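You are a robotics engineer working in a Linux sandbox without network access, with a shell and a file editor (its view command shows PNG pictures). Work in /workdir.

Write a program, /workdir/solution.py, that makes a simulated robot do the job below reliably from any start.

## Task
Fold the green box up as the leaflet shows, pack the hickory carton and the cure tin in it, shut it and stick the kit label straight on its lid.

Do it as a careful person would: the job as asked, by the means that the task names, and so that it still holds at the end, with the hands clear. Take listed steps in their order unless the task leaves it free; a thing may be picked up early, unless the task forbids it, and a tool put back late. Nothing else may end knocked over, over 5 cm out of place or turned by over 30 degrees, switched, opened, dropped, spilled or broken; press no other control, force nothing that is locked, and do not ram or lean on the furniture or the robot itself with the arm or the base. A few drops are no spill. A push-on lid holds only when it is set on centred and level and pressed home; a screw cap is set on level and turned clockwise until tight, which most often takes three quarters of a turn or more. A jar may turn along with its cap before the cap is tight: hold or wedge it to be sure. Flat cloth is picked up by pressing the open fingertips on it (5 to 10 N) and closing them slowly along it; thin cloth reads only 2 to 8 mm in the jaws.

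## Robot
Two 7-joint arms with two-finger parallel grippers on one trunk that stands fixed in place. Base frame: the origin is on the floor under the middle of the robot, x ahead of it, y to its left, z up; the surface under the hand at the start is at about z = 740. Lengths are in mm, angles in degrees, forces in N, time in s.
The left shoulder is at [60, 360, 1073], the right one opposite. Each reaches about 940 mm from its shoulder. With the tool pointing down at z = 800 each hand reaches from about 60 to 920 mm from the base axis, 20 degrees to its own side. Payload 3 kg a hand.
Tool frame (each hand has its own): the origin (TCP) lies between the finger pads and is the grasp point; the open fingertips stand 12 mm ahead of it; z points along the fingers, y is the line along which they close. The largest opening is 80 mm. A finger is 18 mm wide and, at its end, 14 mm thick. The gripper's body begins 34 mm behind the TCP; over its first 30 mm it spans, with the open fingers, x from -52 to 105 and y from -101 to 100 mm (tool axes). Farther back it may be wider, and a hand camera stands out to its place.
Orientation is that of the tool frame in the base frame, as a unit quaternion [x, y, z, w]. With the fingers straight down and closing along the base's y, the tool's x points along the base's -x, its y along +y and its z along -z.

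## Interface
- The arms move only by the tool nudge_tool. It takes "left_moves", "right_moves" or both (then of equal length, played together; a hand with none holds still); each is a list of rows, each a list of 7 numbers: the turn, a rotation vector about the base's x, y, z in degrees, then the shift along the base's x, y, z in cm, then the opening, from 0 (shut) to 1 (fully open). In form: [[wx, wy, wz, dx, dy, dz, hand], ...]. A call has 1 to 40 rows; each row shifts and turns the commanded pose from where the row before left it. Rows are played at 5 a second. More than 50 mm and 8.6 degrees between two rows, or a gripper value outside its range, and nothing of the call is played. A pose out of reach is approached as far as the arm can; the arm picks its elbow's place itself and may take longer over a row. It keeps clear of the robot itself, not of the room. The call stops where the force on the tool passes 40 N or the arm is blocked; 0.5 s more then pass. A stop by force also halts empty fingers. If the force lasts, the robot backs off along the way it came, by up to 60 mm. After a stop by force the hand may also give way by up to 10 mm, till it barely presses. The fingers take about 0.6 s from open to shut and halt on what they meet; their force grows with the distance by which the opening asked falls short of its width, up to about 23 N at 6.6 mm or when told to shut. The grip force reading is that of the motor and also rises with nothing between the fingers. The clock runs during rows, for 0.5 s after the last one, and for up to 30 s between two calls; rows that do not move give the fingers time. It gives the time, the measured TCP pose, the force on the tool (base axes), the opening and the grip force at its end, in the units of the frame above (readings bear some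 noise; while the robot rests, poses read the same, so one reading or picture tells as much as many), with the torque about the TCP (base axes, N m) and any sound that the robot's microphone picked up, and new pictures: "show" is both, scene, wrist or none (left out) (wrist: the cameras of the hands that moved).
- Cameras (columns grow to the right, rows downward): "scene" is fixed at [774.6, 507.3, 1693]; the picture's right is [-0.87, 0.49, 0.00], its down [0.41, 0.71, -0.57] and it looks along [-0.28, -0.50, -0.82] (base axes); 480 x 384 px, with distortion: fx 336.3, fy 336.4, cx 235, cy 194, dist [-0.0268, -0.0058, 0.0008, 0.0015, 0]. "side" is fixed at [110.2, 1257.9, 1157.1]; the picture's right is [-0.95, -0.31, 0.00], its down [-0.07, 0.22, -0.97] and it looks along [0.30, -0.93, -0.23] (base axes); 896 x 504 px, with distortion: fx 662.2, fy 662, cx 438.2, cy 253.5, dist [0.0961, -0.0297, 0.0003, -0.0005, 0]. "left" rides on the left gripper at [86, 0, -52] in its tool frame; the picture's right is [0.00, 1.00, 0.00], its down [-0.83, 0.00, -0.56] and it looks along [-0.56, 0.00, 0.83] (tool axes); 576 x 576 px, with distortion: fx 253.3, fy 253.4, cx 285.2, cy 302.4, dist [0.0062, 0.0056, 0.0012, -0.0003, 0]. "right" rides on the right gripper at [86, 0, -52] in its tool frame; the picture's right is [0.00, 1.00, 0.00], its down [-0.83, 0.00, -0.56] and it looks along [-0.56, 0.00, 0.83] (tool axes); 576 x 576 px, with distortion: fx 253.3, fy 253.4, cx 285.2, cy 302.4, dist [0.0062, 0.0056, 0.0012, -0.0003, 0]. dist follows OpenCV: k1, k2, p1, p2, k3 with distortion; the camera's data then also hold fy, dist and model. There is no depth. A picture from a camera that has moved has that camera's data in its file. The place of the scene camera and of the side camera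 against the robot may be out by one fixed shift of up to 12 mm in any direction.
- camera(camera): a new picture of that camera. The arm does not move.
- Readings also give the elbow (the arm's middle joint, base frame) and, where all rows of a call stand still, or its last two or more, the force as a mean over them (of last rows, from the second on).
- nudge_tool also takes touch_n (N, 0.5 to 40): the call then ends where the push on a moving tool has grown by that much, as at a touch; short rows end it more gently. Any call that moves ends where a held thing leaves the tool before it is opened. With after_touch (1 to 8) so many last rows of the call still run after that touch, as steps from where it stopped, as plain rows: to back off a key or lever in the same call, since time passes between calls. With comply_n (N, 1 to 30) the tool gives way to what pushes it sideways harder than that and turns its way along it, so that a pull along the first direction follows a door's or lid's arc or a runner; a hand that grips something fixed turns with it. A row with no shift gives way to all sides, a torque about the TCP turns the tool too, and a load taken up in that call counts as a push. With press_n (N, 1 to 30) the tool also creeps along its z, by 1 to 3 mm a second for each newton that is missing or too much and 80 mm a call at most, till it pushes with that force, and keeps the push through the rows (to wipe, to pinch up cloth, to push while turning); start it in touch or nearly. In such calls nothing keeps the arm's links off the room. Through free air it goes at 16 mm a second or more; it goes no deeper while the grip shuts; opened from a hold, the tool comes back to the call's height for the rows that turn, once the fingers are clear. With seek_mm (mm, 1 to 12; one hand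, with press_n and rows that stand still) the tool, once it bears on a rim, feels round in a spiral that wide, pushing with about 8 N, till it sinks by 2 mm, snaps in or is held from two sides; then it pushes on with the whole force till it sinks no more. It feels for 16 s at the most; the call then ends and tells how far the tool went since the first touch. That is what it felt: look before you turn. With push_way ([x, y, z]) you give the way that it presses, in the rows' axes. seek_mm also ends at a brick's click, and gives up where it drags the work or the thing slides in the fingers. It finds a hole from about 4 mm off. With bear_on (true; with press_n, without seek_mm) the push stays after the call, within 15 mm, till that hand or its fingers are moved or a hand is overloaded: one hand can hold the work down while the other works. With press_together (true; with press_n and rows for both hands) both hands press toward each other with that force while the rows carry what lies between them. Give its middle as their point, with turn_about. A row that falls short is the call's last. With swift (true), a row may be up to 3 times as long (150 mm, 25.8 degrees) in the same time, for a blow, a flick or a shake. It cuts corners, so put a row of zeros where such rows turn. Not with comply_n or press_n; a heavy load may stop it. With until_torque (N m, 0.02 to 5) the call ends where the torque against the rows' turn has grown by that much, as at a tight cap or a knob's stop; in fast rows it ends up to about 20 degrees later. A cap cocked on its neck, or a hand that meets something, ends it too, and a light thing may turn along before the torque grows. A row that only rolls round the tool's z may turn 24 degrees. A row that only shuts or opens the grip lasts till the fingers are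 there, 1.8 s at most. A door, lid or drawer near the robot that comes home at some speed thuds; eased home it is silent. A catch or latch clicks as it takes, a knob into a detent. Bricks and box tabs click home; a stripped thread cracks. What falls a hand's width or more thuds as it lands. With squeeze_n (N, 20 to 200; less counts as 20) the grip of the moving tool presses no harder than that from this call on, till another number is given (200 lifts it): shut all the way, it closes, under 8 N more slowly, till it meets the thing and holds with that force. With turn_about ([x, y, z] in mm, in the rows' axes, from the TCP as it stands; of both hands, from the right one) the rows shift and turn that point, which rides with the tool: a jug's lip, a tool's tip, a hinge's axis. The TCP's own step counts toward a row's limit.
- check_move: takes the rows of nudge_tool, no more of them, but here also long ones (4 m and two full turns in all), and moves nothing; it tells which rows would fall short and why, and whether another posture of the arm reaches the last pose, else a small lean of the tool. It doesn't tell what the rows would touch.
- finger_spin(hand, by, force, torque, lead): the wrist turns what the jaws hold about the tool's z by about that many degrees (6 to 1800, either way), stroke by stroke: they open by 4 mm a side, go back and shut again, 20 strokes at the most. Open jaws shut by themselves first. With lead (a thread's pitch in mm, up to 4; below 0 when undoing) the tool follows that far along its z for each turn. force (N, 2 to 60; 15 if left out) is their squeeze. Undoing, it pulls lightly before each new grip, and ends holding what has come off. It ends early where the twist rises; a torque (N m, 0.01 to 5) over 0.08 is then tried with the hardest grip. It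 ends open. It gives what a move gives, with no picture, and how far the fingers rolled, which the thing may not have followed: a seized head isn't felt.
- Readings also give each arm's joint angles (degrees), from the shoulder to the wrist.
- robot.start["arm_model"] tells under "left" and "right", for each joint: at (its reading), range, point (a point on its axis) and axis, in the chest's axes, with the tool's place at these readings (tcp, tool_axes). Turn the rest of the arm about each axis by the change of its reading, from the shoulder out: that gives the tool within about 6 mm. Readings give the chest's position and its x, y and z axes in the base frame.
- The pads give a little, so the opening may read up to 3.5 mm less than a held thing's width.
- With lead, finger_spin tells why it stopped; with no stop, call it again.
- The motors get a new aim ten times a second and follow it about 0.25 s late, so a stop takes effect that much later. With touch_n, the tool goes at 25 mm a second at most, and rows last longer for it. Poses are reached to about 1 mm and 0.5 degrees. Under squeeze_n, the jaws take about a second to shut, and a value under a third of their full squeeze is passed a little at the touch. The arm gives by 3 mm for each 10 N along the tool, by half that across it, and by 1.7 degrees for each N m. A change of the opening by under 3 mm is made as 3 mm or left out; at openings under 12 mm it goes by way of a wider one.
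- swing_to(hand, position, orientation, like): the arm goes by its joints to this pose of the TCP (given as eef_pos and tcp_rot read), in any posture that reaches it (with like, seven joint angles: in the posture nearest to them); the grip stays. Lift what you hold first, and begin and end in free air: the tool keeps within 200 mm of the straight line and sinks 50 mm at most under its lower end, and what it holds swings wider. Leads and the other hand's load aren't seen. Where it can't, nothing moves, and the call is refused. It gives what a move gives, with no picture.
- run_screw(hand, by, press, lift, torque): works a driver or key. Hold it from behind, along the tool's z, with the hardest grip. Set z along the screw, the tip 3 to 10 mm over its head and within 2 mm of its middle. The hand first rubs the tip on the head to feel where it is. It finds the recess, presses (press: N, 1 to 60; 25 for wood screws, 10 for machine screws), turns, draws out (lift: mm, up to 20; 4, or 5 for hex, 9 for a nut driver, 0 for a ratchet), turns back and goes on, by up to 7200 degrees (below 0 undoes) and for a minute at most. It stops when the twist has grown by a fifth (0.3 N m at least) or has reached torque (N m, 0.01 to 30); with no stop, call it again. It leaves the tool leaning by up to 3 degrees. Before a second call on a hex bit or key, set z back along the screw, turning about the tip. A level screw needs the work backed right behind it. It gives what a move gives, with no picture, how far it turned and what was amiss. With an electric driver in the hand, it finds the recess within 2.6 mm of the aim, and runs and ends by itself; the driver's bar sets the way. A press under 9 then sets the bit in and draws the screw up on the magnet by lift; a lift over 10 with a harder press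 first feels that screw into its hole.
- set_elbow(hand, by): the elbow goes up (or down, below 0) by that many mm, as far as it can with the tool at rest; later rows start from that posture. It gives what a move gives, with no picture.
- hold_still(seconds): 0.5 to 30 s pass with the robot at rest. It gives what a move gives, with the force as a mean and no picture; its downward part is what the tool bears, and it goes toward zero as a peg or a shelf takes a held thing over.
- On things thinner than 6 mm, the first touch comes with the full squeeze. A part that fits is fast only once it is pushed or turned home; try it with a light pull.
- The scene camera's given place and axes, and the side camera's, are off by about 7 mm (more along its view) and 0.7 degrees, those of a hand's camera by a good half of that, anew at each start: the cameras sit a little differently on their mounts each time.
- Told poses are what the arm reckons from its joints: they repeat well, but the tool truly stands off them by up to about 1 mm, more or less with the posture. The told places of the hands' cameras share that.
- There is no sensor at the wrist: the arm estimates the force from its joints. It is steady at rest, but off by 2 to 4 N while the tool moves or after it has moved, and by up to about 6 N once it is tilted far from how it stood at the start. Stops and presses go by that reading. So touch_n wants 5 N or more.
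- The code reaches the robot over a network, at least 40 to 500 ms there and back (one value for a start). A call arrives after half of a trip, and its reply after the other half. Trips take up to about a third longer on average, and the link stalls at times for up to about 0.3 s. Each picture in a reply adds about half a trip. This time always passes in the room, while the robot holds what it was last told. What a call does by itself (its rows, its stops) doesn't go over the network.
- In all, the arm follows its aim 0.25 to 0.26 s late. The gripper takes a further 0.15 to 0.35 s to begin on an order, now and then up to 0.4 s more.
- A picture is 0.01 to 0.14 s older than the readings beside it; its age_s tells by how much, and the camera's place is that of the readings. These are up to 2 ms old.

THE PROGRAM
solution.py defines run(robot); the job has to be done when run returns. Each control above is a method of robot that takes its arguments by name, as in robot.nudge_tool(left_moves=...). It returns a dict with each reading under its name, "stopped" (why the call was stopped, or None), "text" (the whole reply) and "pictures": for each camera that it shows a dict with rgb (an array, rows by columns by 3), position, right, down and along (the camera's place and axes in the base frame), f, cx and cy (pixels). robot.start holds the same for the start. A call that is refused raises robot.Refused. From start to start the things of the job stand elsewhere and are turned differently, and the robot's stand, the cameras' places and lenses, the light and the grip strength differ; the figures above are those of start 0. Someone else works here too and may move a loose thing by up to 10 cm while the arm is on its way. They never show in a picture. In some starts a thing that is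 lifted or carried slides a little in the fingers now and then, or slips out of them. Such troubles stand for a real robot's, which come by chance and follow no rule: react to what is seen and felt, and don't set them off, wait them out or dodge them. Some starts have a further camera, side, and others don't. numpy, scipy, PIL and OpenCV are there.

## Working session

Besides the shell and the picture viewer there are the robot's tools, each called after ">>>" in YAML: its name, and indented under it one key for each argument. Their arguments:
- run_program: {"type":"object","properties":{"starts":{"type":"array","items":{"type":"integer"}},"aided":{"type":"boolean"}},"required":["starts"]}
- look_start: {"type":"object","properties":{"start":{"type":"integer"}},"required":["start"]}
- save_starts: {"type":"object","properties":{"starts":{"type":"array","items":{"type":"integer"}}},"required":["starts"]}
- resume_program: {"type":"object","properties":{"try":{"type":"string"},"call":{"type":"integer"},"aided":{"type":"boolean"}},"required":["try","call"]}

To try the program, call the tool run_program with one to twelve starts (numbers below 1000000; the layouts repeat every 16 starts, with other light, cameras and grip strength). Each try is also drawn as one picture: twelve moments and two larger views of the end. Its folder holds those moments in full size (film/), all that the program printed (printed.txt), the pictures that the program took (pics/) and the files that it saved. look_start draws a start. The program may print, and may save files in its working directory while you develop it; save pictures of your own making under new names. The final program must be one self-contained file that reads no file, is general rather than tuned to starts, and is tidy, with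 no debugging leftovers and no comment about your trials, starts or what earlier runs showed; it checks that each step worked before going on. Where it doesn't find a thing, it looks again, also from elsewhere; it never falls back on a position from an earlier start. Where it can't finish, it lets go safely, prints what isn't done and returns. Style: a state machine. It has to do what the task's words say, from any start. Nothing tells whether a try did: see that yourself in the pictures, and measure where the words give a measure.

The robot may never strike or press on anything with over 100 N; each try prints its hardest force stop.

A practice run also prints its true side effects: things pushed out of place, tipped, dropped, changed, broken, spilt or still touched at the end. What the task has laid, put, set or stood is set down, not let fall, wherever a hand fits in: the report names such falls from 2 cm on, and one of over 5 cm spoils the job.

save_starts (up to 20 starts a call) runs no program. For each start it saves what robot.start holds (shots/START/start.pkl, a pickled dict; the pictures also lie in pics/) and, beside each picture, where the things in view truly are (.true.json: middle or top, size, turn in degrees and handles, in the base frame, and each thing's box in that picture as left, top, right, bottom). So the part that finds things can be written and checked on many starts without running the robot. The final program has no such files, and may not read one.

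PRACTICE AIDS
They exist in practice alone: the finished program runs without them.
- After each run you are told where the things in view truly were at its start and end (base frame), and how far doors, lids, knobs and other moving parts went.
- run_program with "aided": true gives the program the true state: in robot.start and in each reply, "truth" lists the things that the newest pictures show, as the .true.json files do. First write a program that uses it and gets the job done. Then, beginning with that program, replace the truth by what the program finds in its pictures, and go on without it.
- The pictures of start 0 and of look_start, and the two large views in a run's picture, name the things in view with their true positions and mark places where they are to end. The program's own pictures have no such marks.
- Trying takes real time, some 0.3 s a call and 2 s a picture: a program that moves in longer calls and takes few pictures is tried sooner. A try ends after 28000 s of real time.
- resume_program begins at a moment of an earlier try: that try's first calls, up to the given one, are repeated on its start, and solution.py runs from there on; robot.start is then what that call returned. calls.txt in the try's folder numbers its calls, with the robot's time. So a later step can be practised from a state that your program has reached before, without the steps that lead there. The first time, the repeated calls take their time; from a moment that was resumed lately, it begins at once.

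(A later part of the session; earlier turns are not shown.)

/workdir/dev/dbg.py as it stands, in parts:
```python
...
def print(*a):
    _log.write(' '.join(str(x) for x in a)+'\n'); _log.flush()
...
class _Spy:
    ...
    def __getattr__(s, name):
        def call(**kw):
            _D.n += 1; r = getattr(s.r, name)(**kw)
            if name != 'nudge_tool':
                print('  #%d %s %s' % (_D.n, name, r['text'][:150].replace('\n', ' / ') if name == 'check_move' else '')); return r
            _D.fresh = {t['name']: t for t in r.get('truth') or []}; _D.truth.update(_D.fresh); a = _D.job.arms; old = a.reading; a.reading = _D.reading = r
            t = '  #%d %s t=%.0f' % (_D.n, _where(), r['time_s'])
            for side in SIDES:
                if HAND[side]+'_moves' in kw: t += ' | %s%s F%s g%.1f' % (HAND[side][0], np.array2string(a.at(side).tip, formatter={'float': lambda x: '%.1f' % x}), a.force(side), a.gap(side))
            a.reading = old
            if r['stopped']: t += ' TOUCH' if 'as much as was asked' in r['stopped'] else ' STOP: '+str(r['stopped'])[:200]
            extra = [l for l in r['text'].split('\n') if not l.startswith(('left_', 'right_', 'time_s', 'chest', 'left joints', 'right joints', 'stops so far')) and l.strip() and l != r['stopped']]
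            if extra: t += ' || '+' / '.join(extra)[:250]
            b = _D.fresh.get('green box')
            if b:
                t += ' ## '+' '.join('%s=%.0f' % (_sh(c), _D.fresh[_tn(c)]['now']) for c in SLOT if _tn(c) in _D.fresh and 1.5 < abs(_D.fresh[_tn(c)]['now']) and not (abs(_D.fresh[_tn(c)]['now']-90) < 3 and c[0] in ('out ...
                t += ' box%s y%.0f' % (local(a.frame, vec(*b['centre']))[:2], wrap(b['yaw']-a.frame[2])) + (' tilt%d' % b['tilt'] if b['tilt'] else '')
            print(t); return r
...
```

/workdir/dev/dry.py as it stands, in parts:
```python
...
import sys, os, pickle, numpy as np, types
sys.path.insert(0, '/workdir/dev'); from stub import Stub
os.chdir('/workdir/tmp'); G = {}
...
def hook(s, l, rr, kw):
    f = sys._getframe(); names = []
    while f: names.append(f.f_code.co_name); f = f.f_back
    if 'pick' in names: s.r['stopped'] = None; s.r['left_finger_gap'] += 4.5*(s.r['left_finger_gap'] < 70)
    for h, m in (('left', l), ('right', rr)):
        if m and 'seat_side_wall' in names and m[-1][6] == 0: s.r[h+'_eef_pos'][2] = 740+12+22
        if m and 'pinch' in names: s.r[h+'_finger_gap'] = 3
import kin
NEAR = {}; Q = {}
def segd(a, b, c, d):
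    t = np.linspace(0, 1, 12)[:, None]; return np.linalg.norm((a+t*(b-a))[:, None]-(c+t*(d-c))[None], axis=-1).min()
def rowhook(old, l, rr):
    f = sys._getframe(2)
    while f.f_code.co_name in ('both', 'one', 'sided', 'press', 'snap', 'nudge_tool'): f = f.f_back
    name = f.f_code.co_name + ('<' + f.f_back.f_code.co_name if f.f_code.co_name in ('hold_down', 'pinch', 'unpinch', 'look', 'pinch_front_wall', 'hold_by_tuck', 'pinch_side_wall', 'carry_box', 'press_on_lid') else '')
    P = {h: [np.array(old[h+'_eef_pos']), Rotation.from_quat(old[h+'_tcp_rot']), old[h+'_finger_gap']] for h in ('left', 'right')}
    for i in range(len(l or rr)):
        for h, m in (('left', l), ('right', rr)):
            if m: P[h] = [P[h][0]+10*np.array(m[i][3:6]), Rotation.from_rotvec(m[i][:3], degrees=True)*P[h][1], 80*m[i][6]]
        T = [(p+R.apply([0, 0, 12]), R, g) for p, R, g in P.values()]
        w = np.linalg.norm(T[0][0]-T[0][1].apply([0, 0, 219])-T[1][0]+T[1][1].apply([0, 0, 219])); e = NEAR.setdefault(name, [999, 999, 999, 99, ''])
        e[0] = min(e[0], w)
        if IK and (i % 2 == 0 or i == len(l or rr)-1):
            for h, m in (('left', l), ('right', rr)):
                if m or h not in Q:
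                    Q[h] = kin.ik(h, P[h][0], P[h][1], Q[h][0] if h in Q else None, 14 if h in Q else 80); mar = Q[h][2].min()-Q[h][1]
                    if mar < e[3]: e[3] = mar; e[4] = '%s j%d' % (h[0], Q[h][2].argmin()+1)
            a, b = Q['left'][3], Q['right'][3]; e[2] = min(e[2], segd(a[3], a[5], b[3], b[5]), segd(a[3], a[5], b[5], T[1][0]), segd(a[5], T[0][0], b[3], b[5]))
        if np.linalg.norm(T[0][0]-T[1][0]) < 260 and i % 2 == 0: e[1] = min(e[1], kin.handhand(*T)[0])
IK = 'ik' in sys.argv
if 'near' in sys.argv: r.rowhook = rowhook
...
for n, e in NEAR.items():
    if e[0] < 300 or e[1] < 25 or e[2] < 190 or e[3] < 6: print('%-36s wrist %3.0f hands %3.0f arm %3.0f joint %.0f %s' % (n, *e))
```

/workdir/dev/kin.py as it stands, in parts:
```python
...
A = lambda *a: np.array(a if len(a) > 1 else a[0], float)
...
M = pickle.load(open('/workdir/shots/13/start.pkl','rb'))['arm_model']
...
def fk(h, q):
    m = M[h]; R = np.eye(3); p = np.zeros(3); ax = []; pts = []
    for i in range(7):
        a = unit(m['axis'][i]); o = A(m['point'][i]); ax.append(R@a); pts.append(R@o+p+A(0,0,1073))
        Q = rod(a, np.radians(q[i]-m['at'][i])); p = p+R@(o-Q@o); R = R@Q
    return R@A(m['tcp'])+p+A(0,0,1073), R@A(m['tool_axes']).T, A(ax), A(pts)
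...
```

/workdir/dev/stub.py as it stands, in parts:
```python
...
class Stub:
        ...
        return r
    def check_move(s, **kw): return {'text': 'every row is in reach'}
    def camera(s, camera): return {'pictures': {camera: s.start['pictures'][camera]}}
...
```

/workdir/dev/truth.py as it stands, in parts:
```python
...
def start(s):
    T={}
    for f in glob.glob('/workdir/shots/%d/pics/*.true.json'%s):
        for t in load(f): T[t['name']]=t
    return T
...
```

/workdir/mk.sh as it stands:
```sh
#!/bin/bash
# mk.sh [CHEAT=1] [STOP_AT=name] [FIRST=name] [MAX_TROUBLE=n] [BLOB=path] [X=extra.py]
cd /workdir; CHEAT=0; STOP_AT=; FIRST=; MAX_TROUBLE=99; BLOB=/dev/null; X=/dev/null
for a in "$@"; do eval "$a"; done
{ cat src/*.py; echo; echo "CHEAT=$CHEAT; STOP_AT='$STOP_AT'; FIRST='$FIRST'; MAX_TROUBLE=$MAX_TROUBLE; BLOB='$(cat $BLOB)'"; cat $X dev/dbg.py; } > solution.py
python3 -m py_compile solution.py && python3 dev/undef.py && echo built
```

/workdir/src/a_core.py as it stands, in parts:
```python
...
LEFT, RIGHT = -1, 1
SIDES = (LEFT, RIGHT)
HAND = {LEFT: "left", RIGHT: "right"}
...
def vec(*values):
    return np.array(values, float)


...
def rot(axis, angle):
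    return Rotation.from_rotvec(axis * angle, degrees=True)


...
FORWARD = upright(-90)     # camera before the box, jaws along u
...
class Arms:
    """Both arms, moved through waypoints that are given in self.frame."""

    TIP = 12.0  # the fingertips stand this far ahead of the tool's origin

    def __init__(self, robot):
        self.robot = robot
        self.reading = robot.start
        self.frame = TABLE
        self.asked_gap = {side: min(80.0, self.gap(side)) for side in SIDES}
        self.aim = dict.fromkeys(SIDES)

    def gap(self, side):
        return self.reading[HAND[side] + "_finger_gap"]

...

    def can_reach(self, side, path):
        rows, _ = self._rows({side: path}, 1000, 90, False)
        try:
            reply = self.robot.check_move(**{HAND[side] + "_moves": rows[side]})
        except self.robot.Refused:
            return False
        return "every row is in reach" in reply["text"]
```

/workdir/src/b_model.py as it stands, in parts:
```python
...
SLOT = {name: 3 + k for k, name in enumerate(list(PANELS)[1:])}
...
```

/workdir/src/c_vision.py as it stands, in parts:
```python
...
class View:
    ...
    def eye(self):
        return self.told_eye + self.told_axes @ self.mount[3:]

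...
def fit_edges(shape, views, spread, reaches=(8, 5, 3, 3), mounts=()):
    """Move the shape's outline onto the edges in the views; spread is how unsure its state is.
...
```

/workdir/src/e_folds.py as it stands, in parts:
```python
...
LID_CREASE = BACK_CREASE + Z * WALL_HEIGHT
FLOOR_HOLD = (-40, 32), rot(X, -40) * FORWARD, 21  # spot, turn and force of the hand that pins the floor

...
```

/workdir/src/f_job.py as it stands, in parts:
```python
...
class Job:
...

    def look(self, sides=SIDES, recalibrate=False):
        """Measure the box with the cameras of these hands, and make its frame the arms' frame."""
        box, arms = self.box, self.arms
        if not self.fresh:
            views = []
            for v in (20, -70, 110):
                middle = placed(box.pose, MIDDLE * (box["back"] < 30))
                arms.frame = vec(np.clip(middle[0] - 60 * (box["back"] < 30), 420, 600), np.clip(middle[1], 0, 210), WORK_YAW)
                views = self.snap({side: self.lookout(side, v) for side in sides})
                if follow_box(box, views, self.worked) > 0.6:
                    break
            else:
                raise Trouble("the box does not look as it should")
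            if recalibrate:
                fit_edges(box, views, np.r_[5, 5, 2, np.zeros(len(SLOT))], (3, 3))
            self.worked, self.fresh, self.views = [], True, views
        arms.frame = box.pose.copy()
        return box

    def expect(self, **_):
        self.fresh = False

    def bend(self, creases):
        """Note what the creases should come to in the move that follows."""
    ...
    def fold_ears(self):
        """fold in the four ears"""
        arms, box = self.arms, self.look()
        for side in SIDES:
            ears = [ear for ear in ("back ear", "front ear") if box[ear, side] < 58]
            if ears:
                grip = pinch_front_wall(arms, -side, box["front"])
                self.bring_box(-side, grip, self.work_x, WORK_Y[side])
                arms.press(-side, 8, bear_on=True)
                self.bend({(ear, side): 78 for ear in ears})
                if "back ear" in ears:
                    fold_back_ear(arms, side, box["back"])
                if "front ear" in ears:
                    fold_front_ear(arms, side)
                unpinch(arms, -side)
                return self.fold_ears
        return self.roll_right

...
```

```bash
cd /workdir; cat >> dev/kin.py <<'EOF'
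def track(h, p, R, q, n=4):
    lim = A(M[h]['range']); Rm = R.as_matrix()
    for k in range(n):
        t, Q, ax, pts = fk(h, q)
        e = np.r_[(p-t)/300, Rot.from_matrix(Rm@Q.T).as_rotvec()]
        if np.abs(e).max() < 2e-3: break
        J = np.vstack([np.cross(ax, t-pts).T/300, ax.T])
        dq = J.T@np.linalg.solve(J@J.T+2e-3*np.eye(6), e); q = np.clip(q+np.degrees(dq), lim[:,0], lim[:,1])
    t, Q, ax, pts = fk(h, q); mar = np.minimum(q-lim[:,0], lim[:,1]-q); mar[3] = min(q[3]-27, 174-q[3])
    return q, np.linalg.norm(p-t)+3*np.degrees(Rot.from_matrix(Rm@Q.T).magnitude()), mar, np.vstack([pts[[3, 5, 6]], t-Q[:,2]*45])
def armdist(a, b):
    t = np.linspace(0, 1, 10)[:, None]; P, Q = [np.vstack([c[i]+t*(c[i+1]-c[i]) for i in range(3)]) for c in (a, b)]
    D = np.linalg.norm(P[:,None]-Q[None], axis=-1); i, j = np.unravel_index(D.argmin(), D.shape); return D.min(), i/10, j/10
EOF
python3 - <<'EOF'
import sys; sys.path.insert(0,'/workdir/dev'); from kin import *
def ch(h,q): t,Q,ax,pts=fk(h,A(q)); return np.vstack([pts[[3,5,6]], t-Q[:,2]*45])
a=ch('left',[16,34,-3,104,25,41,-95]); b=ch('right',[31,35,1,77,24,90,-60]); print(a,b,armdist(a,b))
p='/workdir/dev/dry.py'; s=open(p).read()
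a=s.index("        if IK and"); b=s.index("        if np.linalg.norm(T[0][0]")
s=s[:a]+'''        if IK:
            for h, m in (('left', l), ('right', rr)):
                if m or h not in Q:
                    Q[h] = kin.track(h, P[h][0], P[h][1], Q[h][0] if h in Q else np.array(r.start[h+'_joint angles'])); mar = Q[h][2].min()-Q[h][1]
                    if mar < e[3]: e[3] = mar; e[4] = '%s j%d' % (h[0], Q[h][2].argmin()+1)
                    if name.startswith('look<') and i == len(m)-1:
                        for _ in range(8):
                            q = Q[h][0].copy(); d = np.clip(J3[h]-q[2], -10, 10); q[2] += d; q[0] -= d; Q[h] = kin.track(h, P[h][0], P[h][1], q, 8)
            e[2] = min(e[2], kin.armdist(Q['left'][3], Q['right'][3])[0]); e[5] = min(e[5], Q['left'][3][:3, 2].min()-740, Q['right'][3][:3, 2].min()-740)
'''+s[b:]
s=s.replace("[999, 999, 999, 99, '']","[999, 999, 999, 99, '', 999]").replace("IK = 'ik' in sys.argv","IK = 'ik' in sys.argv; J3 = dict(left=float(os.environ.get('JL', 0)), right=float(os.environ.get('JR', 0)))")
s=s.replace("if e[0] < 300 or e[1] < 25 or e[2] < 190 or e[3] < 6: print('%-36s wrist %3.0f hands %3.0f arm %3.0f joint %.0f %s' % (n, *e))","if e[1] < 15 or e[2] < 200 or e[3] < 10 or e[5] < 130: print('%-30s hands %3.0f arm %3.0f joint %.0f %s z%.0f' % (n, *e[1:]))")
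open(p,'w').write(s)
EOF
JL=-10 JR=-8 python3 dev/dry.py 6 near ik;  JL=20 JR=-25 python3 dev/dry.py 6 near ik; JL=40 JR=-45 python3 dev/dry.py 6 near ik
```

```text
[[ 296.7  296.6 1288.8]
 [ 607.9  228.7 1059. ]
 [ 695.9  209.1  953.9]
 [ 696.2  195.   900.7]] [[ 272.5 -230.7 1284.5]
 [ 601.   -26.  1217.2]
 [ 615.6   35.7 1094.2]
 [ 587.6   45.2 1047.8]] (np.float64(183.78924819724176), np.float64(1.1), np.float64(2.9))

calls 279 rows 2327 time 604.9000000000002
pick                           hands 999 arm 477 joint 29 l j4 z122
set_down                       hands 999 arm 313 joint 40 l j2 z121
place_blank                    hands 999 arm 397 joint 26 l j4 z113
fold_front_wall                hands   1 arm 132 joint 37 l j4 z81
prise_front_wall               hands  29 arm 175 joint 57 r j4 z81
hold_down<prise_front_wall     hands  86 arm 226 joint 44 l j2 z81
carry_box<bring_box            hands 999 arm 264 joint -54 l j6 z129
crease_back_wall               hands  84 arm 175 joint 45 r j4 z103
hold_down<crease_back_wall     hands 999 arm 257 joint 52 l j2 z103
fold_back_wall                 hands 999 arm 277 joint 14 l j4 z105
hold_down<fold_back_wall       hands 999 arm 390 joint 36 r j4 z105
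fold_back_ear                  hands  12 arm 173 joint 26 l j4 z120
fold_front_ear                 hands   3 arm 152 joint 10 l j4 z152
raise_side_flap                hands  20 arm 170 joint 16 l j4 z125
curl_side_flap                 hands  26 arm 181 joint 25 l j4 z152
seat_side_wall                 hands  19 arm 176 joint 19 l j4 z134
pinch_side_wall<fold_wings     hands 999 arm 450 joint -47 l j6 z131
pinch<pinch_side_wall          hands 999 arm 428 joint -57 l j6 z130
unpinch<fold_wings             hands 999 arm 258 joint -54 l j6 z129
look<fold_wings                hands 999 arm 491 joint -50 l j4 z290
fold_wing                      hands  95 arm 179 joint 41 l j4 z171
pinch_side_wall<fold_tuck      hands 999 arm 425 joint -58 l j6 z130
fold_tuck                      hands  43 arm 211 joint -56 l j6 z130
unpinch<fold_tuck              hands  31 arm 199 joint -11 l j4 z130
look<fold_tuck                 hands 999 arm 338 joint -587 l j6 z255
shut_lid                       hands  27 arm 157 joint -613 l j1 z131
drive                          hands  51 arm 157 joint -511 l j1 z131
look<shut                      hands 999 arm 306 joint -588 l j6 z327
face_label                     hands 999 arm 680 joint -3 r j4 z233
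peel_label                     hands 999 arm 850 joint 1 r j4 z171
stick_label                    hands 999 arm 559 joint 8 r j4 z269
lay_label                      hands   0 arm 355 joint -627 l j6 z165
press_on_lid<lay_label         hands   0 arm 355 joint -596 l j6 z165
press_on_lid<stick_label       hands 109 arm 304 joint -376 l j1 z159
look<finish                    hands 999 arm 279 joint -587 l j6 z219

calls 279 rows 2327 time 604.9000000000002
pick                           hands 999 arm 477 joint 29 l j4 z122
set_down                       hands 999 arm 326 joint 40 l j2 z121
place_blank                    hands 999 arm 398 joint 26 l j4 z113
fold_front_wall                hands   1 arm 132 joint 37 l j4 z81
prise_front_wall               hands  29 arm 175 joint 57 r j4 z81
hold_down<prise_front_wall     hands  86 arm 226 joint 40 l j2 z81
carry_box<bring_box            hands 999 arm 171 joint 12 l j5 z145
crease_back_wall               hands  84 arm 195 joint 46 r j4 z103
hold_down<crease_back_wall     hands 999 arm 277 joint 49 l j2 z103
fold_back_wall                 hands 999 arm 262 joint 13 l j4 z105
hold_down<fold_back_wall       hands 999 arm 392 joint 37 r j4 z105
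fold_back_ear                  hands  12 arm 173 joint 19 l j4 z120
fold_front_ear                 hands   3 arm 152 joint 9 l j4 z151
look<fold_ears                 hands 999 arm 384 joint -21 l j4 z242
raise_side_flap                hands  20 arm 170 joint 15 l j4 z125
curl_side_flap                 hands  26 arm 181 joint 24 l j4 z152
seat_side_wall                 hands  19 arm 176 joint 19 l j4 z134
pinch_side_wall<fold_wings     hands 999 arm 394 joint 1 l j4 z145
unpinch<fold_wings             hands 999 arm 256 joint 7 l j4 z145
look<fold_wings                hands 999 arm 483 joint 3 l j4 z268
fold_wing                      hands  95 arm 179 joint 41 l j4 z171
pinch_side_wall<fold_tuck      hands 999 arm 353 joint 2 l j4 z145
fold_tuck                      hands  43 arm 114 joint 19 l j5 z145
hold_by_tuck<fold_tuck         hands  59 arm 163 joint 32 r j4 z145
unpinch<fold_tuck              hands  31 arm 102 joint 12 l j5 z145
look<fold_tuck                 hands 999 arm 284 joint -587 l j6 z254
shut_lid                       hands  27 arm 154 joint -613 l j1 z131
drive                          hands  51 arm 147 joint -511 l j1 z131
look<shut                      hands 999 arm 274 joint -588 l j6 z327
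face_label                     hands 999 arm 664 joint 9 r j4 z232
lay_label                      hands   0 arm 355 joint -627 l j6 z165
press_on_lid<lay_label         hands   0 arm 355 joint -596 l j6 z165
press_on_lid<stick_label       hands 109 arm 304 joint -376 l j1 z159
look<finish                    hands 999 arm 279 joint -587 l j6 z219

calls 279 rows 2327 time 604.9000000000002
pick                           hands 999 arm 477 joint 29 l j4 z122
set_down                       hands 999 arm 331 joint 40 l j2 z121
place_blank                    hands 999 arm 315 joint 26 l j3 z113
fold_front_wall                hands   1 arm 132 joint 37 l j4 z81
prise_front_wall               hands  29 arm 175 joint 56 r j2 z81
hold_down<prise_front_wall     hands  86 arm 226 joint 35 l j2 z81
crease_back_wall               hands  84 arm 204 joint 48 r j4 z103
hold_down<crease_back_wall     hands 999 arm 289 joint 46 l j2 z103
fold_back_wall                 hands 999 arm 251 joint 14 l j4 z105
hold_down<fold_back_wall       hands 999 arm 321 joint 38 r j4 z105
fold_back_ear                  hands  12 arm 156 joint 19 l j4 z120
fold_front_ear                 hands   3 arm 152 joint 9 l j4 z151
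raise_side_flap                hands  20 arm 170 joint 15 l j4 z125
curl_side_flap                 hands  26 arm 181 joint 24 l j4 z152
seat_side_wall                 hands  19 arm 176 joint 19 l j4 z134
pinch_side_wall<fold_wings     hands 999 arm 419 joint 2 l j4 z145
unpinch<fold_wings             hands 999 arm 251 joint 5 l j4 z145
look<fold_wings                hands 999 arm 448 joint 3 l j4 z268
fold_wing                      hands  95 arm 179 joint 40 l j4 z171
pinch_side_wall<fold_tuck      hands 999 arm 370 joint 3 l j4 z145
fold_tuck                      hands  43 arm 111 joint 20 l j4 z145
hold_by_tuck<fold_tuck         hands  59 arm 178 joint 31 r j4 z145
unpinch<fold_tuck              hands  31 arm 100 joint 14 l j4 z145
look<fold_tuck                 hands 999 arm 284 joint -587 l j6 z255
shut_lid                       hands  27 arm 154 joint -613 l j1 z131
drive                          hands  51 arm 147 joint -511 l j1 z131
look<shut                      hands 999 arm 274 joint -588 l j6 z327
face_label                     hands 999 arm 664 joint 9 r j4 z232
lay_label                      hands   0 arm 355 joint -627 l j6 z165
press_on_lid<lay_label         hands   0 arm 355 joint -596 l j6 z165
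press_on_lid<stick_label       hands 109 arm 304 joint -376 l j1 z159
look<finish                    hands 999 arm 279 joint -587 l j6 z219
```

```bash
cd /workdir; cat >> dev/kin.py <<'EOF'
_BODY = A([(x, y, z) for x in (-31, 31) for y in (-100, -50, 0, 50, 100) for z in (-112, -46)])
def bodydist(T, c):
    t = np.linspace(0, 1, 12)[:, None]; P = np.vstack([c[i]+t*(c[i+1]-c[i]) for i in range(2)])
    return np.linalg.norm(P[:,None]-(T[1].apply(_BODY)+T[0])[None], axis=-1).min()
EOF
python3 - <<'EOF'
import sys; sys.path.insert(0,'/workdir/dev'); from kin import *
def ch(h,q): t,Q,ax,pts=fk(h,A(q)); return np.vstack([pts[[3,5,6]], t-Q[:,2]*45]), (t+12*Q[:,2], Rot.from_matrix(Q))
a,Ta=ch('left',[16,34,-3,104,25,41,-95]); b,Tb=ch('right',[31,35,1,77,24,90,-60]); print(bodydist(Tb,a), bodydist(Ta,b))
p='/workdir/dev/dry.py'; s=open(p).read()
s=s.replace("kin.armdist(Q['left'][3], Q['right'][3])[0])","kin.bodydist(T[0], Q['right'][3]), kin.bodydist(T[1], Q['left'][3]))").replace("e[2] < 200","e[2] < 125")
s=s.replace("for _ in range(8):\n                            q = Q[h][0].copy(); d = np.clip(J3[h]-q[2], -10, 10)","for _ in range(30):\n                            q = Q[h][0].copy(); d = np.clip(J3[h]-q[2], -3, 3)")
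s=s.replace("e[4] = '%s j%d' % (h[0], Q[h][2].argmin()+1)","e[4] = '%s j%d' % (h[0], Q[h][2].argmin()+1)+(str(Q[h][0].round()) if mar < 5 else '')")
s=s.replace(" or e[5] < 130","")
open(p,'w').write(s)
EOF
JL=25 JR=25 python3 dev/dry.py 6 near ik;  JL=25 JR=25 python3 dev/dry.py 2 near ik
```

```text
136.6309548623714 195.97774326715316

calls 279 rows 2327 time 604.9000000000002
locate                         hands 999 arm 399 joint -0 l j2[-82.  98. 120. 124. -66. 105. -34.] z188
pick                           hands 999 arm 395 joint 4 l j2[ -64.   94.   81.   99. -102.   87.  -54.] z122
set_down                       hands 999 arm 312 joint 4 l j2[-48.  95.  79. 121. -91.  78.  72.] z121
fold_front_wall                hands   1 arm  91 joint 16 r j7 z81
carry_box<bring_box            hands 999 arm 176 joint 1 l j7[ -49.   44.   68.  151. -121.   48.  118.] z145
fold_back_ear                  hands  12 arm  88 joint 20 l j2 z120
fold_front_ear                 hands   3 arm  73 joint 13 l j4 z151
raise_side_flap                hands  20 arm  80 joint 19 l j2 z126
look<roll                      hands 999 arm 347 joint 6 l j2 z281
curl_side_flap                 hands  26 arm  94 joint 11 l j2 z152
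seat_side_wall                 hands  19 arm  83 joint 18 l j2 z134
pack                           hands 999 arm 283 joint 5 l j2[-48.  94.  82. 122. -88.  80.  73.] z160
look<pack                      hands 999 arm 412 joint -3 l j2[-82.  99. 122. 129. -69. 110. -15.] z295
pinch_side_wall<fold_wings     hands 999 arm 395 joint -2 l j2[-86.  99. 121. 129. -65. 103. -34.] z145
pinch<pinch_side_wall          hands 999 arm 433 joint 8 l j7 z145
unpinch<fold_wings             hands 999 arm 229 joint 5 l j4[-125.   75.   81.  169. -121.   54.   55.] z145
look<fold_wings                hands 999 arm 428 joint 3 l j4[-137.   76.  102.  171.  -96.   54.   42.] z268
fold_wing                      hands  95 arm 179 joint -9 l j2[-96.  99.  73. 133. -38.  48. -92.] z171
pinch_side_wall<fold_tuck      hands 999 arm 394 joint 3 l j4[-147.   42.  116.  171.  -87.   21.   49.] z145
fold_tuck                      hands  43 arm  97 joint 8 l j7 z145
unpinch<fold_tuck              hands  31 arm  97 joint 1 l j7[ -49.   44.   68.  150. -121.   48.  118.] z145
look<fold_tuck                 hands 999 arm 257 joint 3 l j4[-123.   52.  129.  171.  -80.   42.   71.] z255
shut_lid                       hands  27 arm  83 joint 22 l j2 z131
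drive                          hands  51 arm  84 joint 33 l j4 z131
face_label                     hands 999 arm 554 joint -5 r j4[  27.   -6.  -32.  174.    7.  -15. -100.] z234
peel_label                     hands 999 arm 678 joint 0 r j4[ 31.  -2. -39. 173.  -3. -16. -93.] z171
stick_label                    hands 999 arm 294 joint 8 r j4 z269
lay_label                      hands   0 arm  70 joint 13 l j2 z163
press_on_lid<lay_label         hands   0 arm  70 joint 13 l j2 z163

calls 282 rows 2341 time 609.2
locate                         hands 999 arm 428 joint -1 l j2[-97.  99. 118. 139. -65. 102. -19.] z188
pick                           hands 999 arm 532 joint -1 l j4[-11. -16.  -6. 174.  13.  26.  55.] z122
clear_table                    hands 999 arm 553 joint 4 l j4[  2.   3. -12. 170.  39.  13.  28.] z156
set_down                       hands 999 arm 311 joint -1 l j2[-54.  99.  82. 128. -97.  99.  76.] z121
fold_front_wall                hands   1 arm  91 joint -27 r j7[ 31.  34.  20. 125. -88.  31. 119.] z81
pinch<pinch_front_wall         hands 999 arm 403 joint -1 r j2[ -16.   99.   84.  113. -102.   78.    7.] z152
carry_box<bring_box            hands 999 arm 176 joint -0 r j2[ -19.   99.   83.  115. -102.   78.    7.] z145
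fold_back_wall                 hands 999 arm 196 joint 7 l j4 z105
fold_back_ear                  hands  12 arm  88 joint -3 r j2[-38.  99.  73. 113. -95.  45. -18.] z121
fold_front_ear                 hands   3 arm  73 joint 7 r j2 z152
unpinch<fold_ears              hands 102 arm 155 joint 7 l j4 z152
look<fold_ears                 hands 999 arm 295 joint 8 r j2 z274
pinch_front_wall<roll          hands 999 arm 371 joint -2 r j2[ -16.   99.   84.  113. -102.   78.    7.] z152
raise_side_flap                hands  20 arm  80 joint -2 r j2[ -63.   99.   65.  138. -104.   42.   74.] z125
unpinch<roll                   hands 999 arm 183 joint 2 r j2[ -31.   97.   81.  126. -102.   77.    6.] z152
look<roll                      hands 999 arm 347 joint 4 r j2[-42.  94. 118. 121. -75.  96.  -8.] z281
curl_side_flap                 hands  26 arm  94 joint 6 r j2 z152
seat_side_wall                 hands  19 arm  83 joint 7 r j2 z134
roll                           hands 999 arm 411 joint 2 r j2[ -31.   97.   81.  126. -102.   77.    6.] z152
pack                           hands 999 arm 283 joint -1 l j2[-54.  99.  86. 129. -94. 102.  76.] z160
look<pack                      hands 999 arm 412 joint -3 l j2[-85.  99. 123. 136. -69. 113.   3.] z295
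pinch_side_wall<fold_wings     hands 999 arm 395 joint -53 l j4[-121.   91.  101.  174. -105.   76.   60.] z145
unpinch<fold_wings             hands 999 arm 229 joint 1 l j4[-131.   67.   83.  173. -122.   46.   57.] z145
look<fold_wings                hands 999 arm 428 joint -29 l j4[-149.   69.  108.  174.  -90.   45.   38.] z270
fold_wing                      hands  95 arm 179 joint -14 r j2[-32.  99.  70. 113. -78.   2. -42.] z128
pinch_side_wall<fold_tuck      hands 999 arm 395 joint -40 l j4[-149.   59.  111.  174.  -90.   36.   44.] z145
fold_tuck                      hands  43 arm  97 joint 13 l j4 z145
unpinch<fold_tuck              hands  31 arm  97 joint -0 l j4[-105.   56.   97.  174. -116.   51.   90.] z145
look<fold_tuck                 hands 999 arm 257 joint -27 l j4[-117.   65.  119.  174.  -92.   55.   76.] z259
shut_lid                       hands  27 arm  82 joint 11 l j2 z131
drive                          hands  51 arm  83 joint 26 l j2 z131
look<shut                      hands 999 arm 323 joint 7 l j2 z329
face_label                     hands 999 arm 455 joint -293 r j4[ 45. -78.  85. 174.  67.  62. -30.] z264
peel_label                     hands 999 arm 535 joint -428 r j1[164. -99.  70. 174.  61. 147. 100.] z160
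stick_label                    hands 999 arm 294 joint -47 r j4[ 71. -65. -53. 174. -81.  69.  12.] z269
lay_label                      hands   0 arm  72 joint -10 r j1[ 164.  -51. -111.  136. -117.   72.   40.] z163
press_on_lid<lay_label         hands   0 arm  66 joint 3 l j2[-33.  96.  86. 106. -78.  94. -16.] z163
press_on_lid<stick_label       hands 109 arm 190 joint 5 l j2 z170
look<finish                    hands 999 arm 220 joint 1 l j2[-80.  98. 123. 133. -61. 103. -31.] z226
```

```bash
cd /workdir; python3 - <<'EOF'
p='src/a_core.py'; s=open(p).read()
s=s.replace('''    def can_reach(self''','''    def spread_elbow(self, side):
        """With the hand at rest and the upper arm near upright, turn the elbow outward, away from the other arm."""
        hand = HAND[side]
        angles = vec(*self.reading[hand + "_joint angles"])
        change = self.UPPER_ARM_ROLL[side] - angles[2]
        if abs(change) > 9:
            like = angles + change * vec(-1, 0, 1, 0, 0, 0, 0)
            try:
                self.reading = self.robot.swing_to(hand=hand, position=self.reading[hand + "_eef_pos"],
                                                   orientation=self.reading[hand + "_tcp_rot"], like=like.tolist())
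            except self.robot.Refused:
                return
            self.aim[side] = None

    def can_reach(self''')
s=s.replace('''tool's origin

''','''tool's origin
    UPPER_ARM_ROLL = {LEFT: 20.0, RIGHT: 0.0}

''')
open(p,'w').write(s)
p='src/f_job.py'; s=open(p).read()
s=s.replace('''            if recalibrate:
                fit_edges(box, views, np.r_[5, 5, 2, np.zeros(len(SLOT))], (3, 3))
            self.worked, self.fresh, self.views = [], True, views
''','''            for side in SIDES:
                arms.spread_elbow(side)
            self.worked, self.fresh, self.views = [], True, views
''').replace("def look(self, sides=SIDES, recalibrate=False):","def look(self):").replace("for side in sides})\n                if follow_box","for side in SIDES})\n                if follow_box").replace("with the cameras of these hands","with both hand cameras")
s=s.replace('''    def expect(self, **_):
        self.fresh = False

''','')
open(p,'w').write(s)
p='src/e_folds.py'; s=open(p).read()
s=s.replace("rot(X, -40) * FORWARD, 21 ","rot(X, -40) * FORWARD, 26 ")
open(p,'w').write(s)
p='dev/dbg.py'; s=open(p).read()
s=s.replace("if name == 'check_move' else ''))","if name == 'check_move' else (np.array(kw['like']), np.array(r[kw['hand']+'_joint angles'])) if name == 'swing_to' else ''))")
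s=s.replace("            if extra: t +=","            if 'out of reach' in r['text'] or 'blocked' in r['text']: t += ' J%s%s' % (np.array(r['left_joint angles']), np.array(r['right_joint angles']))\n            if extra: t +=")
open(p,'w').write(s)
p='dev/stub.py'; s=open(p).read()
s=s.replace("    def check_move","    def swing_to(s, **kw): return s.r\n    def check_move"); open(p,'w').write(s)
EOF
python3 dev/dry.py 2 2>&1 | tail -1; ./mk.sh CHEAT=1 MAX_TROUBLE=1
```

```text
calls 282 rows 2341 time 609.2
built
```

>>> run_program:
  starts: [13,2,12]
  aided: true

```text
start 13: the program ran to its end; ended at 565 s after 204 calls; force stops 0; side effects: ck box front is still touched; picture: runs/083_start13/film.png
truly, at the start (base frame, mm): green box middle [557.0, 101.0, 741.0], turned -84.0 degrees; hickory carton middle [721.0, 413.0, 750.0], turned -80.0 degrees; green box inside top [561.0, 101.0, 743.0], turned -84.0 degrees; cure tin middle [501.0, 439.0, 750.0], turned 119.0 degrees; kit label middle [673.0, -256.0, 815.0], turned -63.0 degrees; green box right wall top middle [577.0, -75.0, 741.0], turned to 0.0 degrees (shut 90.0, open 0.0); green box right inner wall middle [581.0, -110.0, 741.0], turned to 0.0 degrees (shut 90.0, open 0.0); green box right outer wall middle [573.0, -40.0, 741.0], turned to 0.0 degrees (shut 90.0, open 0.0); green box right front ear middle [475.0, -44.0, 741.0], turned to -0.0 degrees (shut 90.0, open 0.0); green box right back ear middle [669.0, -23.0, 741.0], turned to 0.0 degrees (shut 90.0, open 0.0); label feeder middle [697.0, -245.0, 777.0], turned -63.0 degrees; green box front wall middle [459.0, 90.0, 741.0], turned to 0.0 degrees (shut 90.0, open 0.0); green box back wall middle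 [656.0, 111.0, 741.0], turned to -0.0 degrees (shut 90.0, open 0.0); green box left inner wall middle [534.0, 311.0, 741.0], turned to 0.0 degrees (shut 90.0, open 0.0); green box right lid wing middle [767.0, 2.0, 741.0], turned to 0.0 degrees (shut 90.0, open 0.0); green box left wall top middle [538.0, 276.0, 741.0], turned to 0.0 degrees (shut 90.0, open 0.0)
truly, at the end (base frame, mm): green box middle [502.0, 207.0, 741.0], turned -89.0 degrees; hickory carton middle [724.0, 416.0, 750.0], turned 0.0 degrees; green box inside top [506.0, 207.0, 743.0], turned -89.0 degrees; cure tin middle [500.0, 524.0, 750.0], turned 179.0 degrees; kit label middle [673.0, -256.0, 815.0], turned -63.0 degrees; green box left front ear middle [463.0, 316.0, 773.0], turned to 81.4 degrees (shut 90.0, open 0.0); green box front wall middle [435.0, 206.0, 774.0], turned to 89.9 degrees (shut 90.0, open 0.0); green box right inner wall middle [504.0, 31.0, 796.0], turned to 70.3 degrees (shut 90.0, open 0.0); green box right front ear middle [466.0, 98.0, 773.0], turned to 83.4 degrees (shut 90.0, open 0.0); green box left outer wall middle [500.0, 347.0, 746.0], turned to 8.5 degrees (shut 90.0, open 0.0); green box right back ear middle [561.0, 97.0, 784.0], turned to 78.9 degrees (shut 90.0, open 0.0); green box right lid wing middle [622.0, 87.0, 860.0], turned to 0.1 degrees (shut 90.0, open 0.0); green box right outer wall middle [503.0, 67.0, 751.0], turned to 17.6 degrees (shut 90.0, open 0.0); green box right wall top middle [504.0, 33.0, 762.0], turned to 4.2 degrees (shut 90.0, open 0.0); green box left back ear middle [559.0, 321.0, 783.0], turned to 72.9 degrees (shut 90.0, open 0.0); green box left wall top middle [500.0, 383.0, 752.0], turned to 0.2 degrees (shut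 90.0, open 0.0)
truly, parts that move: green box right wall top turns from 90 (shut) to 0 (open) degrees: 0 at the start, -13.7 to 70 on the way, 4.2 at the end; green box right inner wall turns from 90 (shut) to 0 (open) degrees: 0 at the start, 0 to 123.7 on the way, 70.3 at the end; green box right outer wall turns from 90 (shut) to 0 (open) degrees: 0 at the start, 0 to 91 on the way, 17.6 at the end; green box right front ear turns from 90 (shut) to 0 (open) degrees: -0 at the start, -19.6 to 158.9 on the way, 83.4 at the end; green box right back ear turns from 90 (shut) to 0 (open) degrees: 0 at the start, -2.2 to 154.2 on the way, 78.9 at the end; green box front wall turns from 90 (shut) to 0 (open) degrees: 0 at the start, 0 to 144.2 on the way, 89.9 at the end; green box back wall turns from 90 (shut) to 0 (open) degrees: -0 at the start, -0 to 84.1 on the way, 57.9 at the end; green box left inner wall turns from 90 (shut) to 0 (open) degrees: 0 at the start, 0 to 0.4 on the way, 0.4 at the end

start 2: the program ran to its end; ended at 268 s after 99 calls; force stops 1, the hardest at 40 N; side effects: ck box front is still touched; ck box lid is still touched; picture: runs/083_start2/film.png
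truly, at the start (base frame, mm): green box middle [398.0, 124.0, 741.0], turned -126.0 degrees; hickory carton middle [592.0, 424.0, 750.0], turned 120.0 degrees; green box inside top [401.0, 121.0, 743.0], turned -126.0 degrees; cure tin middle [334.0, 430.0, 750.0], turned -97.0 degrees; kit label middle [327.0, -272.0, 815.0], turned -113.0 degrees; green box lid middle [556.0, 7.0, 741.0], turned to -0.0 degrees (shut 90.0, open 0.0); green box left lid wing middle [629.0, 104.0, 741.0], turned to 0.0 degrees (shut 90.0, open 0.0); green box back wall middle [478.0, 65.0, 741.0], turned to -0.0 degrees (shut 90.0, open 0.0); green box tuck flap middle [631.0, -48.0, 741.0], turned to -0.0 degrees (shut 90.0, open 0.0); green box left back ear middle [556.0, 174.0, 741.0], turned to 0.0 degrees (shut 90.0, open 0.0); green box right lid wing middle [485.0, -91.0, 741.0], turned to 0.0 degrees (shut 90.0, open 0.0); green box left inner wall middle [523.0, 295.0, 741.0], turned to 0.0 degrees (shut 90.0, open 0.0); green box left wall top middle [503.0, 266.0, 741.0], turned to 0.0 degrees (shut 90.0, open 0.0); green box left front ear middle [399.0, 290.0, 741.0], turned to -0.0 degrees (shut 90.0, open 0.0); green box right back ear middle [396.0, -43.0, 741.0], turned to 0.0 degrees (shut 90.0, open 0.0); green box left outer wall middle [481.0, 237.0, 741.0], turned to 0.0 degrees (shut 90.0, open 0.0)
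truly, at the end (base frame, mm): green box middle [465.0, 107.0, 816.0], turned -90.0 degrees; hickory carton middle [668.0, 446.0, 750.0], turned 89.0 degrees; green box inside top [468.0, 107.0, 813.0], turned -90.0 degrees; cure tin middle [336.0, 468.0, 750.0], turned 90.0 degrees; kit label middle [327.0, -272.0, 815.0], turned -113.0 degrees; green box left lid wing middle [621.0, 229.0, 742.0], turned to 0.9 degrees (shut 90.0, open 0.0); green box front wall middle [454.0, 108.0, 906.0], turned to 52.4 degrees (shut 90.0, open 0.0); green box lid middle [620.0, 107.0, 743.0], turned to 11.0 degrees (shut 90.0, open 0.0); green box right front ear middle [455.0, -27.0, 907.0], turned to -0.8 degrees (shut 90.0, open 0.0); green box left back ear middle [521.0, 241.0, 748.0], turned to 0.5 degrees (shut 90.0, open 0.0); green box back wall middle [524.0, 107.0, 749.0], turned to 55.5 degrees (shut 90.0, open 0.0); green box tuck flap middle [714.0, 108.0, 743.0], turned to 0.9 degrees (shut 90.0, open 0.0); green box right outer wall middle [466.0, -34.0, 819.0], turned to 0.2 degrees (shut 90.0, open 0.0); green box right wall top middle [467.0, -70.0, 819.0], turned to -0.0 degrees (shut 90.0, open 0.0); green box left outer wall middle [464.0, 248.0, 815.0], turned to 0.4 degrees (shut 90.0, open 0.0); green box right inner wall middle [467.0, -105.0, 820.0], turned to 0.0 degrees (shut 90.0, open 0.0)
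truly, parts that move: green box lid turns from 90 (shut) to 0 (open) degrees: -0 at the start, -1.8 to 11 on the way, 11 at the end; green box left lid wing turns from 90 (shut) to 0 (open) degrees: 0 at the start, 0 to 0.9 on the way, 0.9 at the end; green box back wall turns from 90 (shut) to 0 (open) degrees: -0 at the start, -0 to 71.1 on the way, 55.5 at the end; green box tuck flap turns from 90 (shut) to 0 (open) degrees: -0 at the start, -0 to 0.9 on the way, 0.9 at the end; green box left back ear turns from 90 (shut) to 0 (open) degrees: 0 at the start, 0 to 0.5 on the way, 0.5 at the end; green box right lid wing turns from 90 (shut) to 0 (open) degrees: 0 at the start, 0 to 0 on the way, 0 at the end; green box left inner wall turns from 90 (shut) to 0 (open) degrees: 0 at the start, 0 to 0 on the way, 0 at the end; green box left wall top turns from 90 (shut) to 0 (open) degrees: 0 at the start, 0 to 0 on the way, 0 at the end

start 12: the program ran to its end; ended at 559 s after 212 calls; force stops 2, the hardest at 40 N; side effects: ck box flap is still touched; ck box right side is still touched; ck box right inner is still touched; picture: runs/083_start12/film.png
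truly, at the start (base frame, mm): green box middle [722.0, 80.0, 742.0], turned 70.0 degrees; hickory carton middle [671.0, 468.0, 750.0], turned 157.0 degrees; green box inside top [719.0, 82.0, 743.0], turned 70.0 degrees; cure tin middle [503.0, 339.0, 750.0], turned 119.0 degrees; kit label middle [699.0, -276.0, 815.0], turned -54.0 degrees; label feeder middle [720.0, -261.0, 777.0], turned -54.0 degrees; green box tuck flap middle [450.0, 179.0, 742.0], turned to 0.0 degrees (shut 90.0, open 0.0); green box left inner wall middle [650.0, -119.0, 742.0], turned to -0.0 degrees (shut 90.0, open 0.0); green box right lid wing middle [578.0, 262.0, 742.0], turned to -0.0 degrees (shut 90.0, open 0.0); green box left wall top middle [662.0, -86.0, 742.0], turned to -0.0 degrees (shut 90.0, open 0.0); green box left outer wall middle [674.0, -52.0, 742.0], turned to 0.0 degrees (shut 90.0, open 0.0); green box left front ear middle [768.0, -80.0, 742.0], turned to -0.0 degrees (shut 90.0, open 0.0); green box lid middle [538.0, 147.0, 742.0], turned to -0.0 degrees (shut 90.0, open 0.0); green box left back ear middle [584.0, -13.0, 742.0], turned to -0.0 degrees (shut 90.0, open 0.0); green box right back ear middle [677.0, 240.0, 742.0], turned to -0.0 degrees (shut 90.0, open 0.0); green box back wall middle [629.0, 114.0, 742.0], turned to -0.0 degrees (shut 90.0, open 0.0)
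truly, at the end (base frame, mm): green box middle [494.0, 209.0, 742.0], turned -90.0 degrees; hickory carton middle [762.0, 448.0, 750.0], turned 179.0 degrees; green box inside top [498.0, 209.0, 743.0], turned -90.0 degrees; cure tin middle [511.0, 524.0, 750.0], turned 179.0 degrees; kit label middle [699.0, -276.0, 815.0], turned -54.0 degrees; green box right outer wall middle [494.0, 94.0, 773.0], turned to 77.7 degrees (shut 90.0, open 0.0); green box right inner wall middle [494.0, 119.0, 812.0], turned to 88.2 degrees (shut 90.0, open 0.0); green box tuck flap middle [554.0, 209.0, 964.0], turned to 1.5 degrees (shut 90.0, open 0.0); green box right wall top middle [494.0, 87.0, 809.0], turned to 14.2 degrees (shut 90.0, open 0.0); green box right back ear middle [536.0, 103.0, 777.0], turned to 87.0 degrees (shut 90.0, open 0.0); green box right front ear middle [448.0, 102.0, 780.0], turned to 85.6 degrees (shut 90.0, open 0.0); green box lid middle [564.0, 209.0, 870.0], turned to 14.0 degrees (shut 90.0, open 0.0); green box back wall middle [565.0, 209.0, 774.0], turned to 81.5 degrees (shut 90.0, open 0.0); green box right lid wing middle [564.0, 88.0, 872.0], turned to 0.0 degrees (shut 90.0, open 0.0); green box front wall middle [419.0, 209.0, 773.0], turned to 74.5 degrees (shut 90.0, open 0.0); green box left lid wing middle [563.0, 331.0, 872.0], turned to 0.3 degrees (shut 90.0, open 0.0)
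truly, parts that move: green box tuck flap turns from 90 (shut) to 0 (open) degrees: 0 at the start, -0.4 to 10.3 on the way, 1.5 at the end; green box left inner wall turns from 90 (shut) to 0 (open) degrees: -0 at the start, -0 to -0 on the way, 0 at the end; green box right lid wing turns from 90 (shut) to 0 (open) degrees: -0 at the start, -0 to -0 on the way, 0 at the end; green box left wall top turns from 90 (shut) to 0 (open) degrees: -0 at the start, -0 to -0 on the way, -0 at the end; green box left outer wall turns from 90 (shut) to 0 (open) degrees: 0 at the start, 0 to 0.6 on the way, 0.6 at the end; green box left front ear turns from 90 (shut) to 0 (open) degrees: -0 at the start, -7.9 to 161.1 on the way, 81.6 at the end; green box lid turns from 90 (shut) to 0 (open) degrees: -0 at the start, -0 to 26.2 on the way, 14 at the end; green box left back ear turns from 90 (shut) to 0 (open) degrees: -0 at the start, -1.3 to 143.6 on the way, 72 at the end
```

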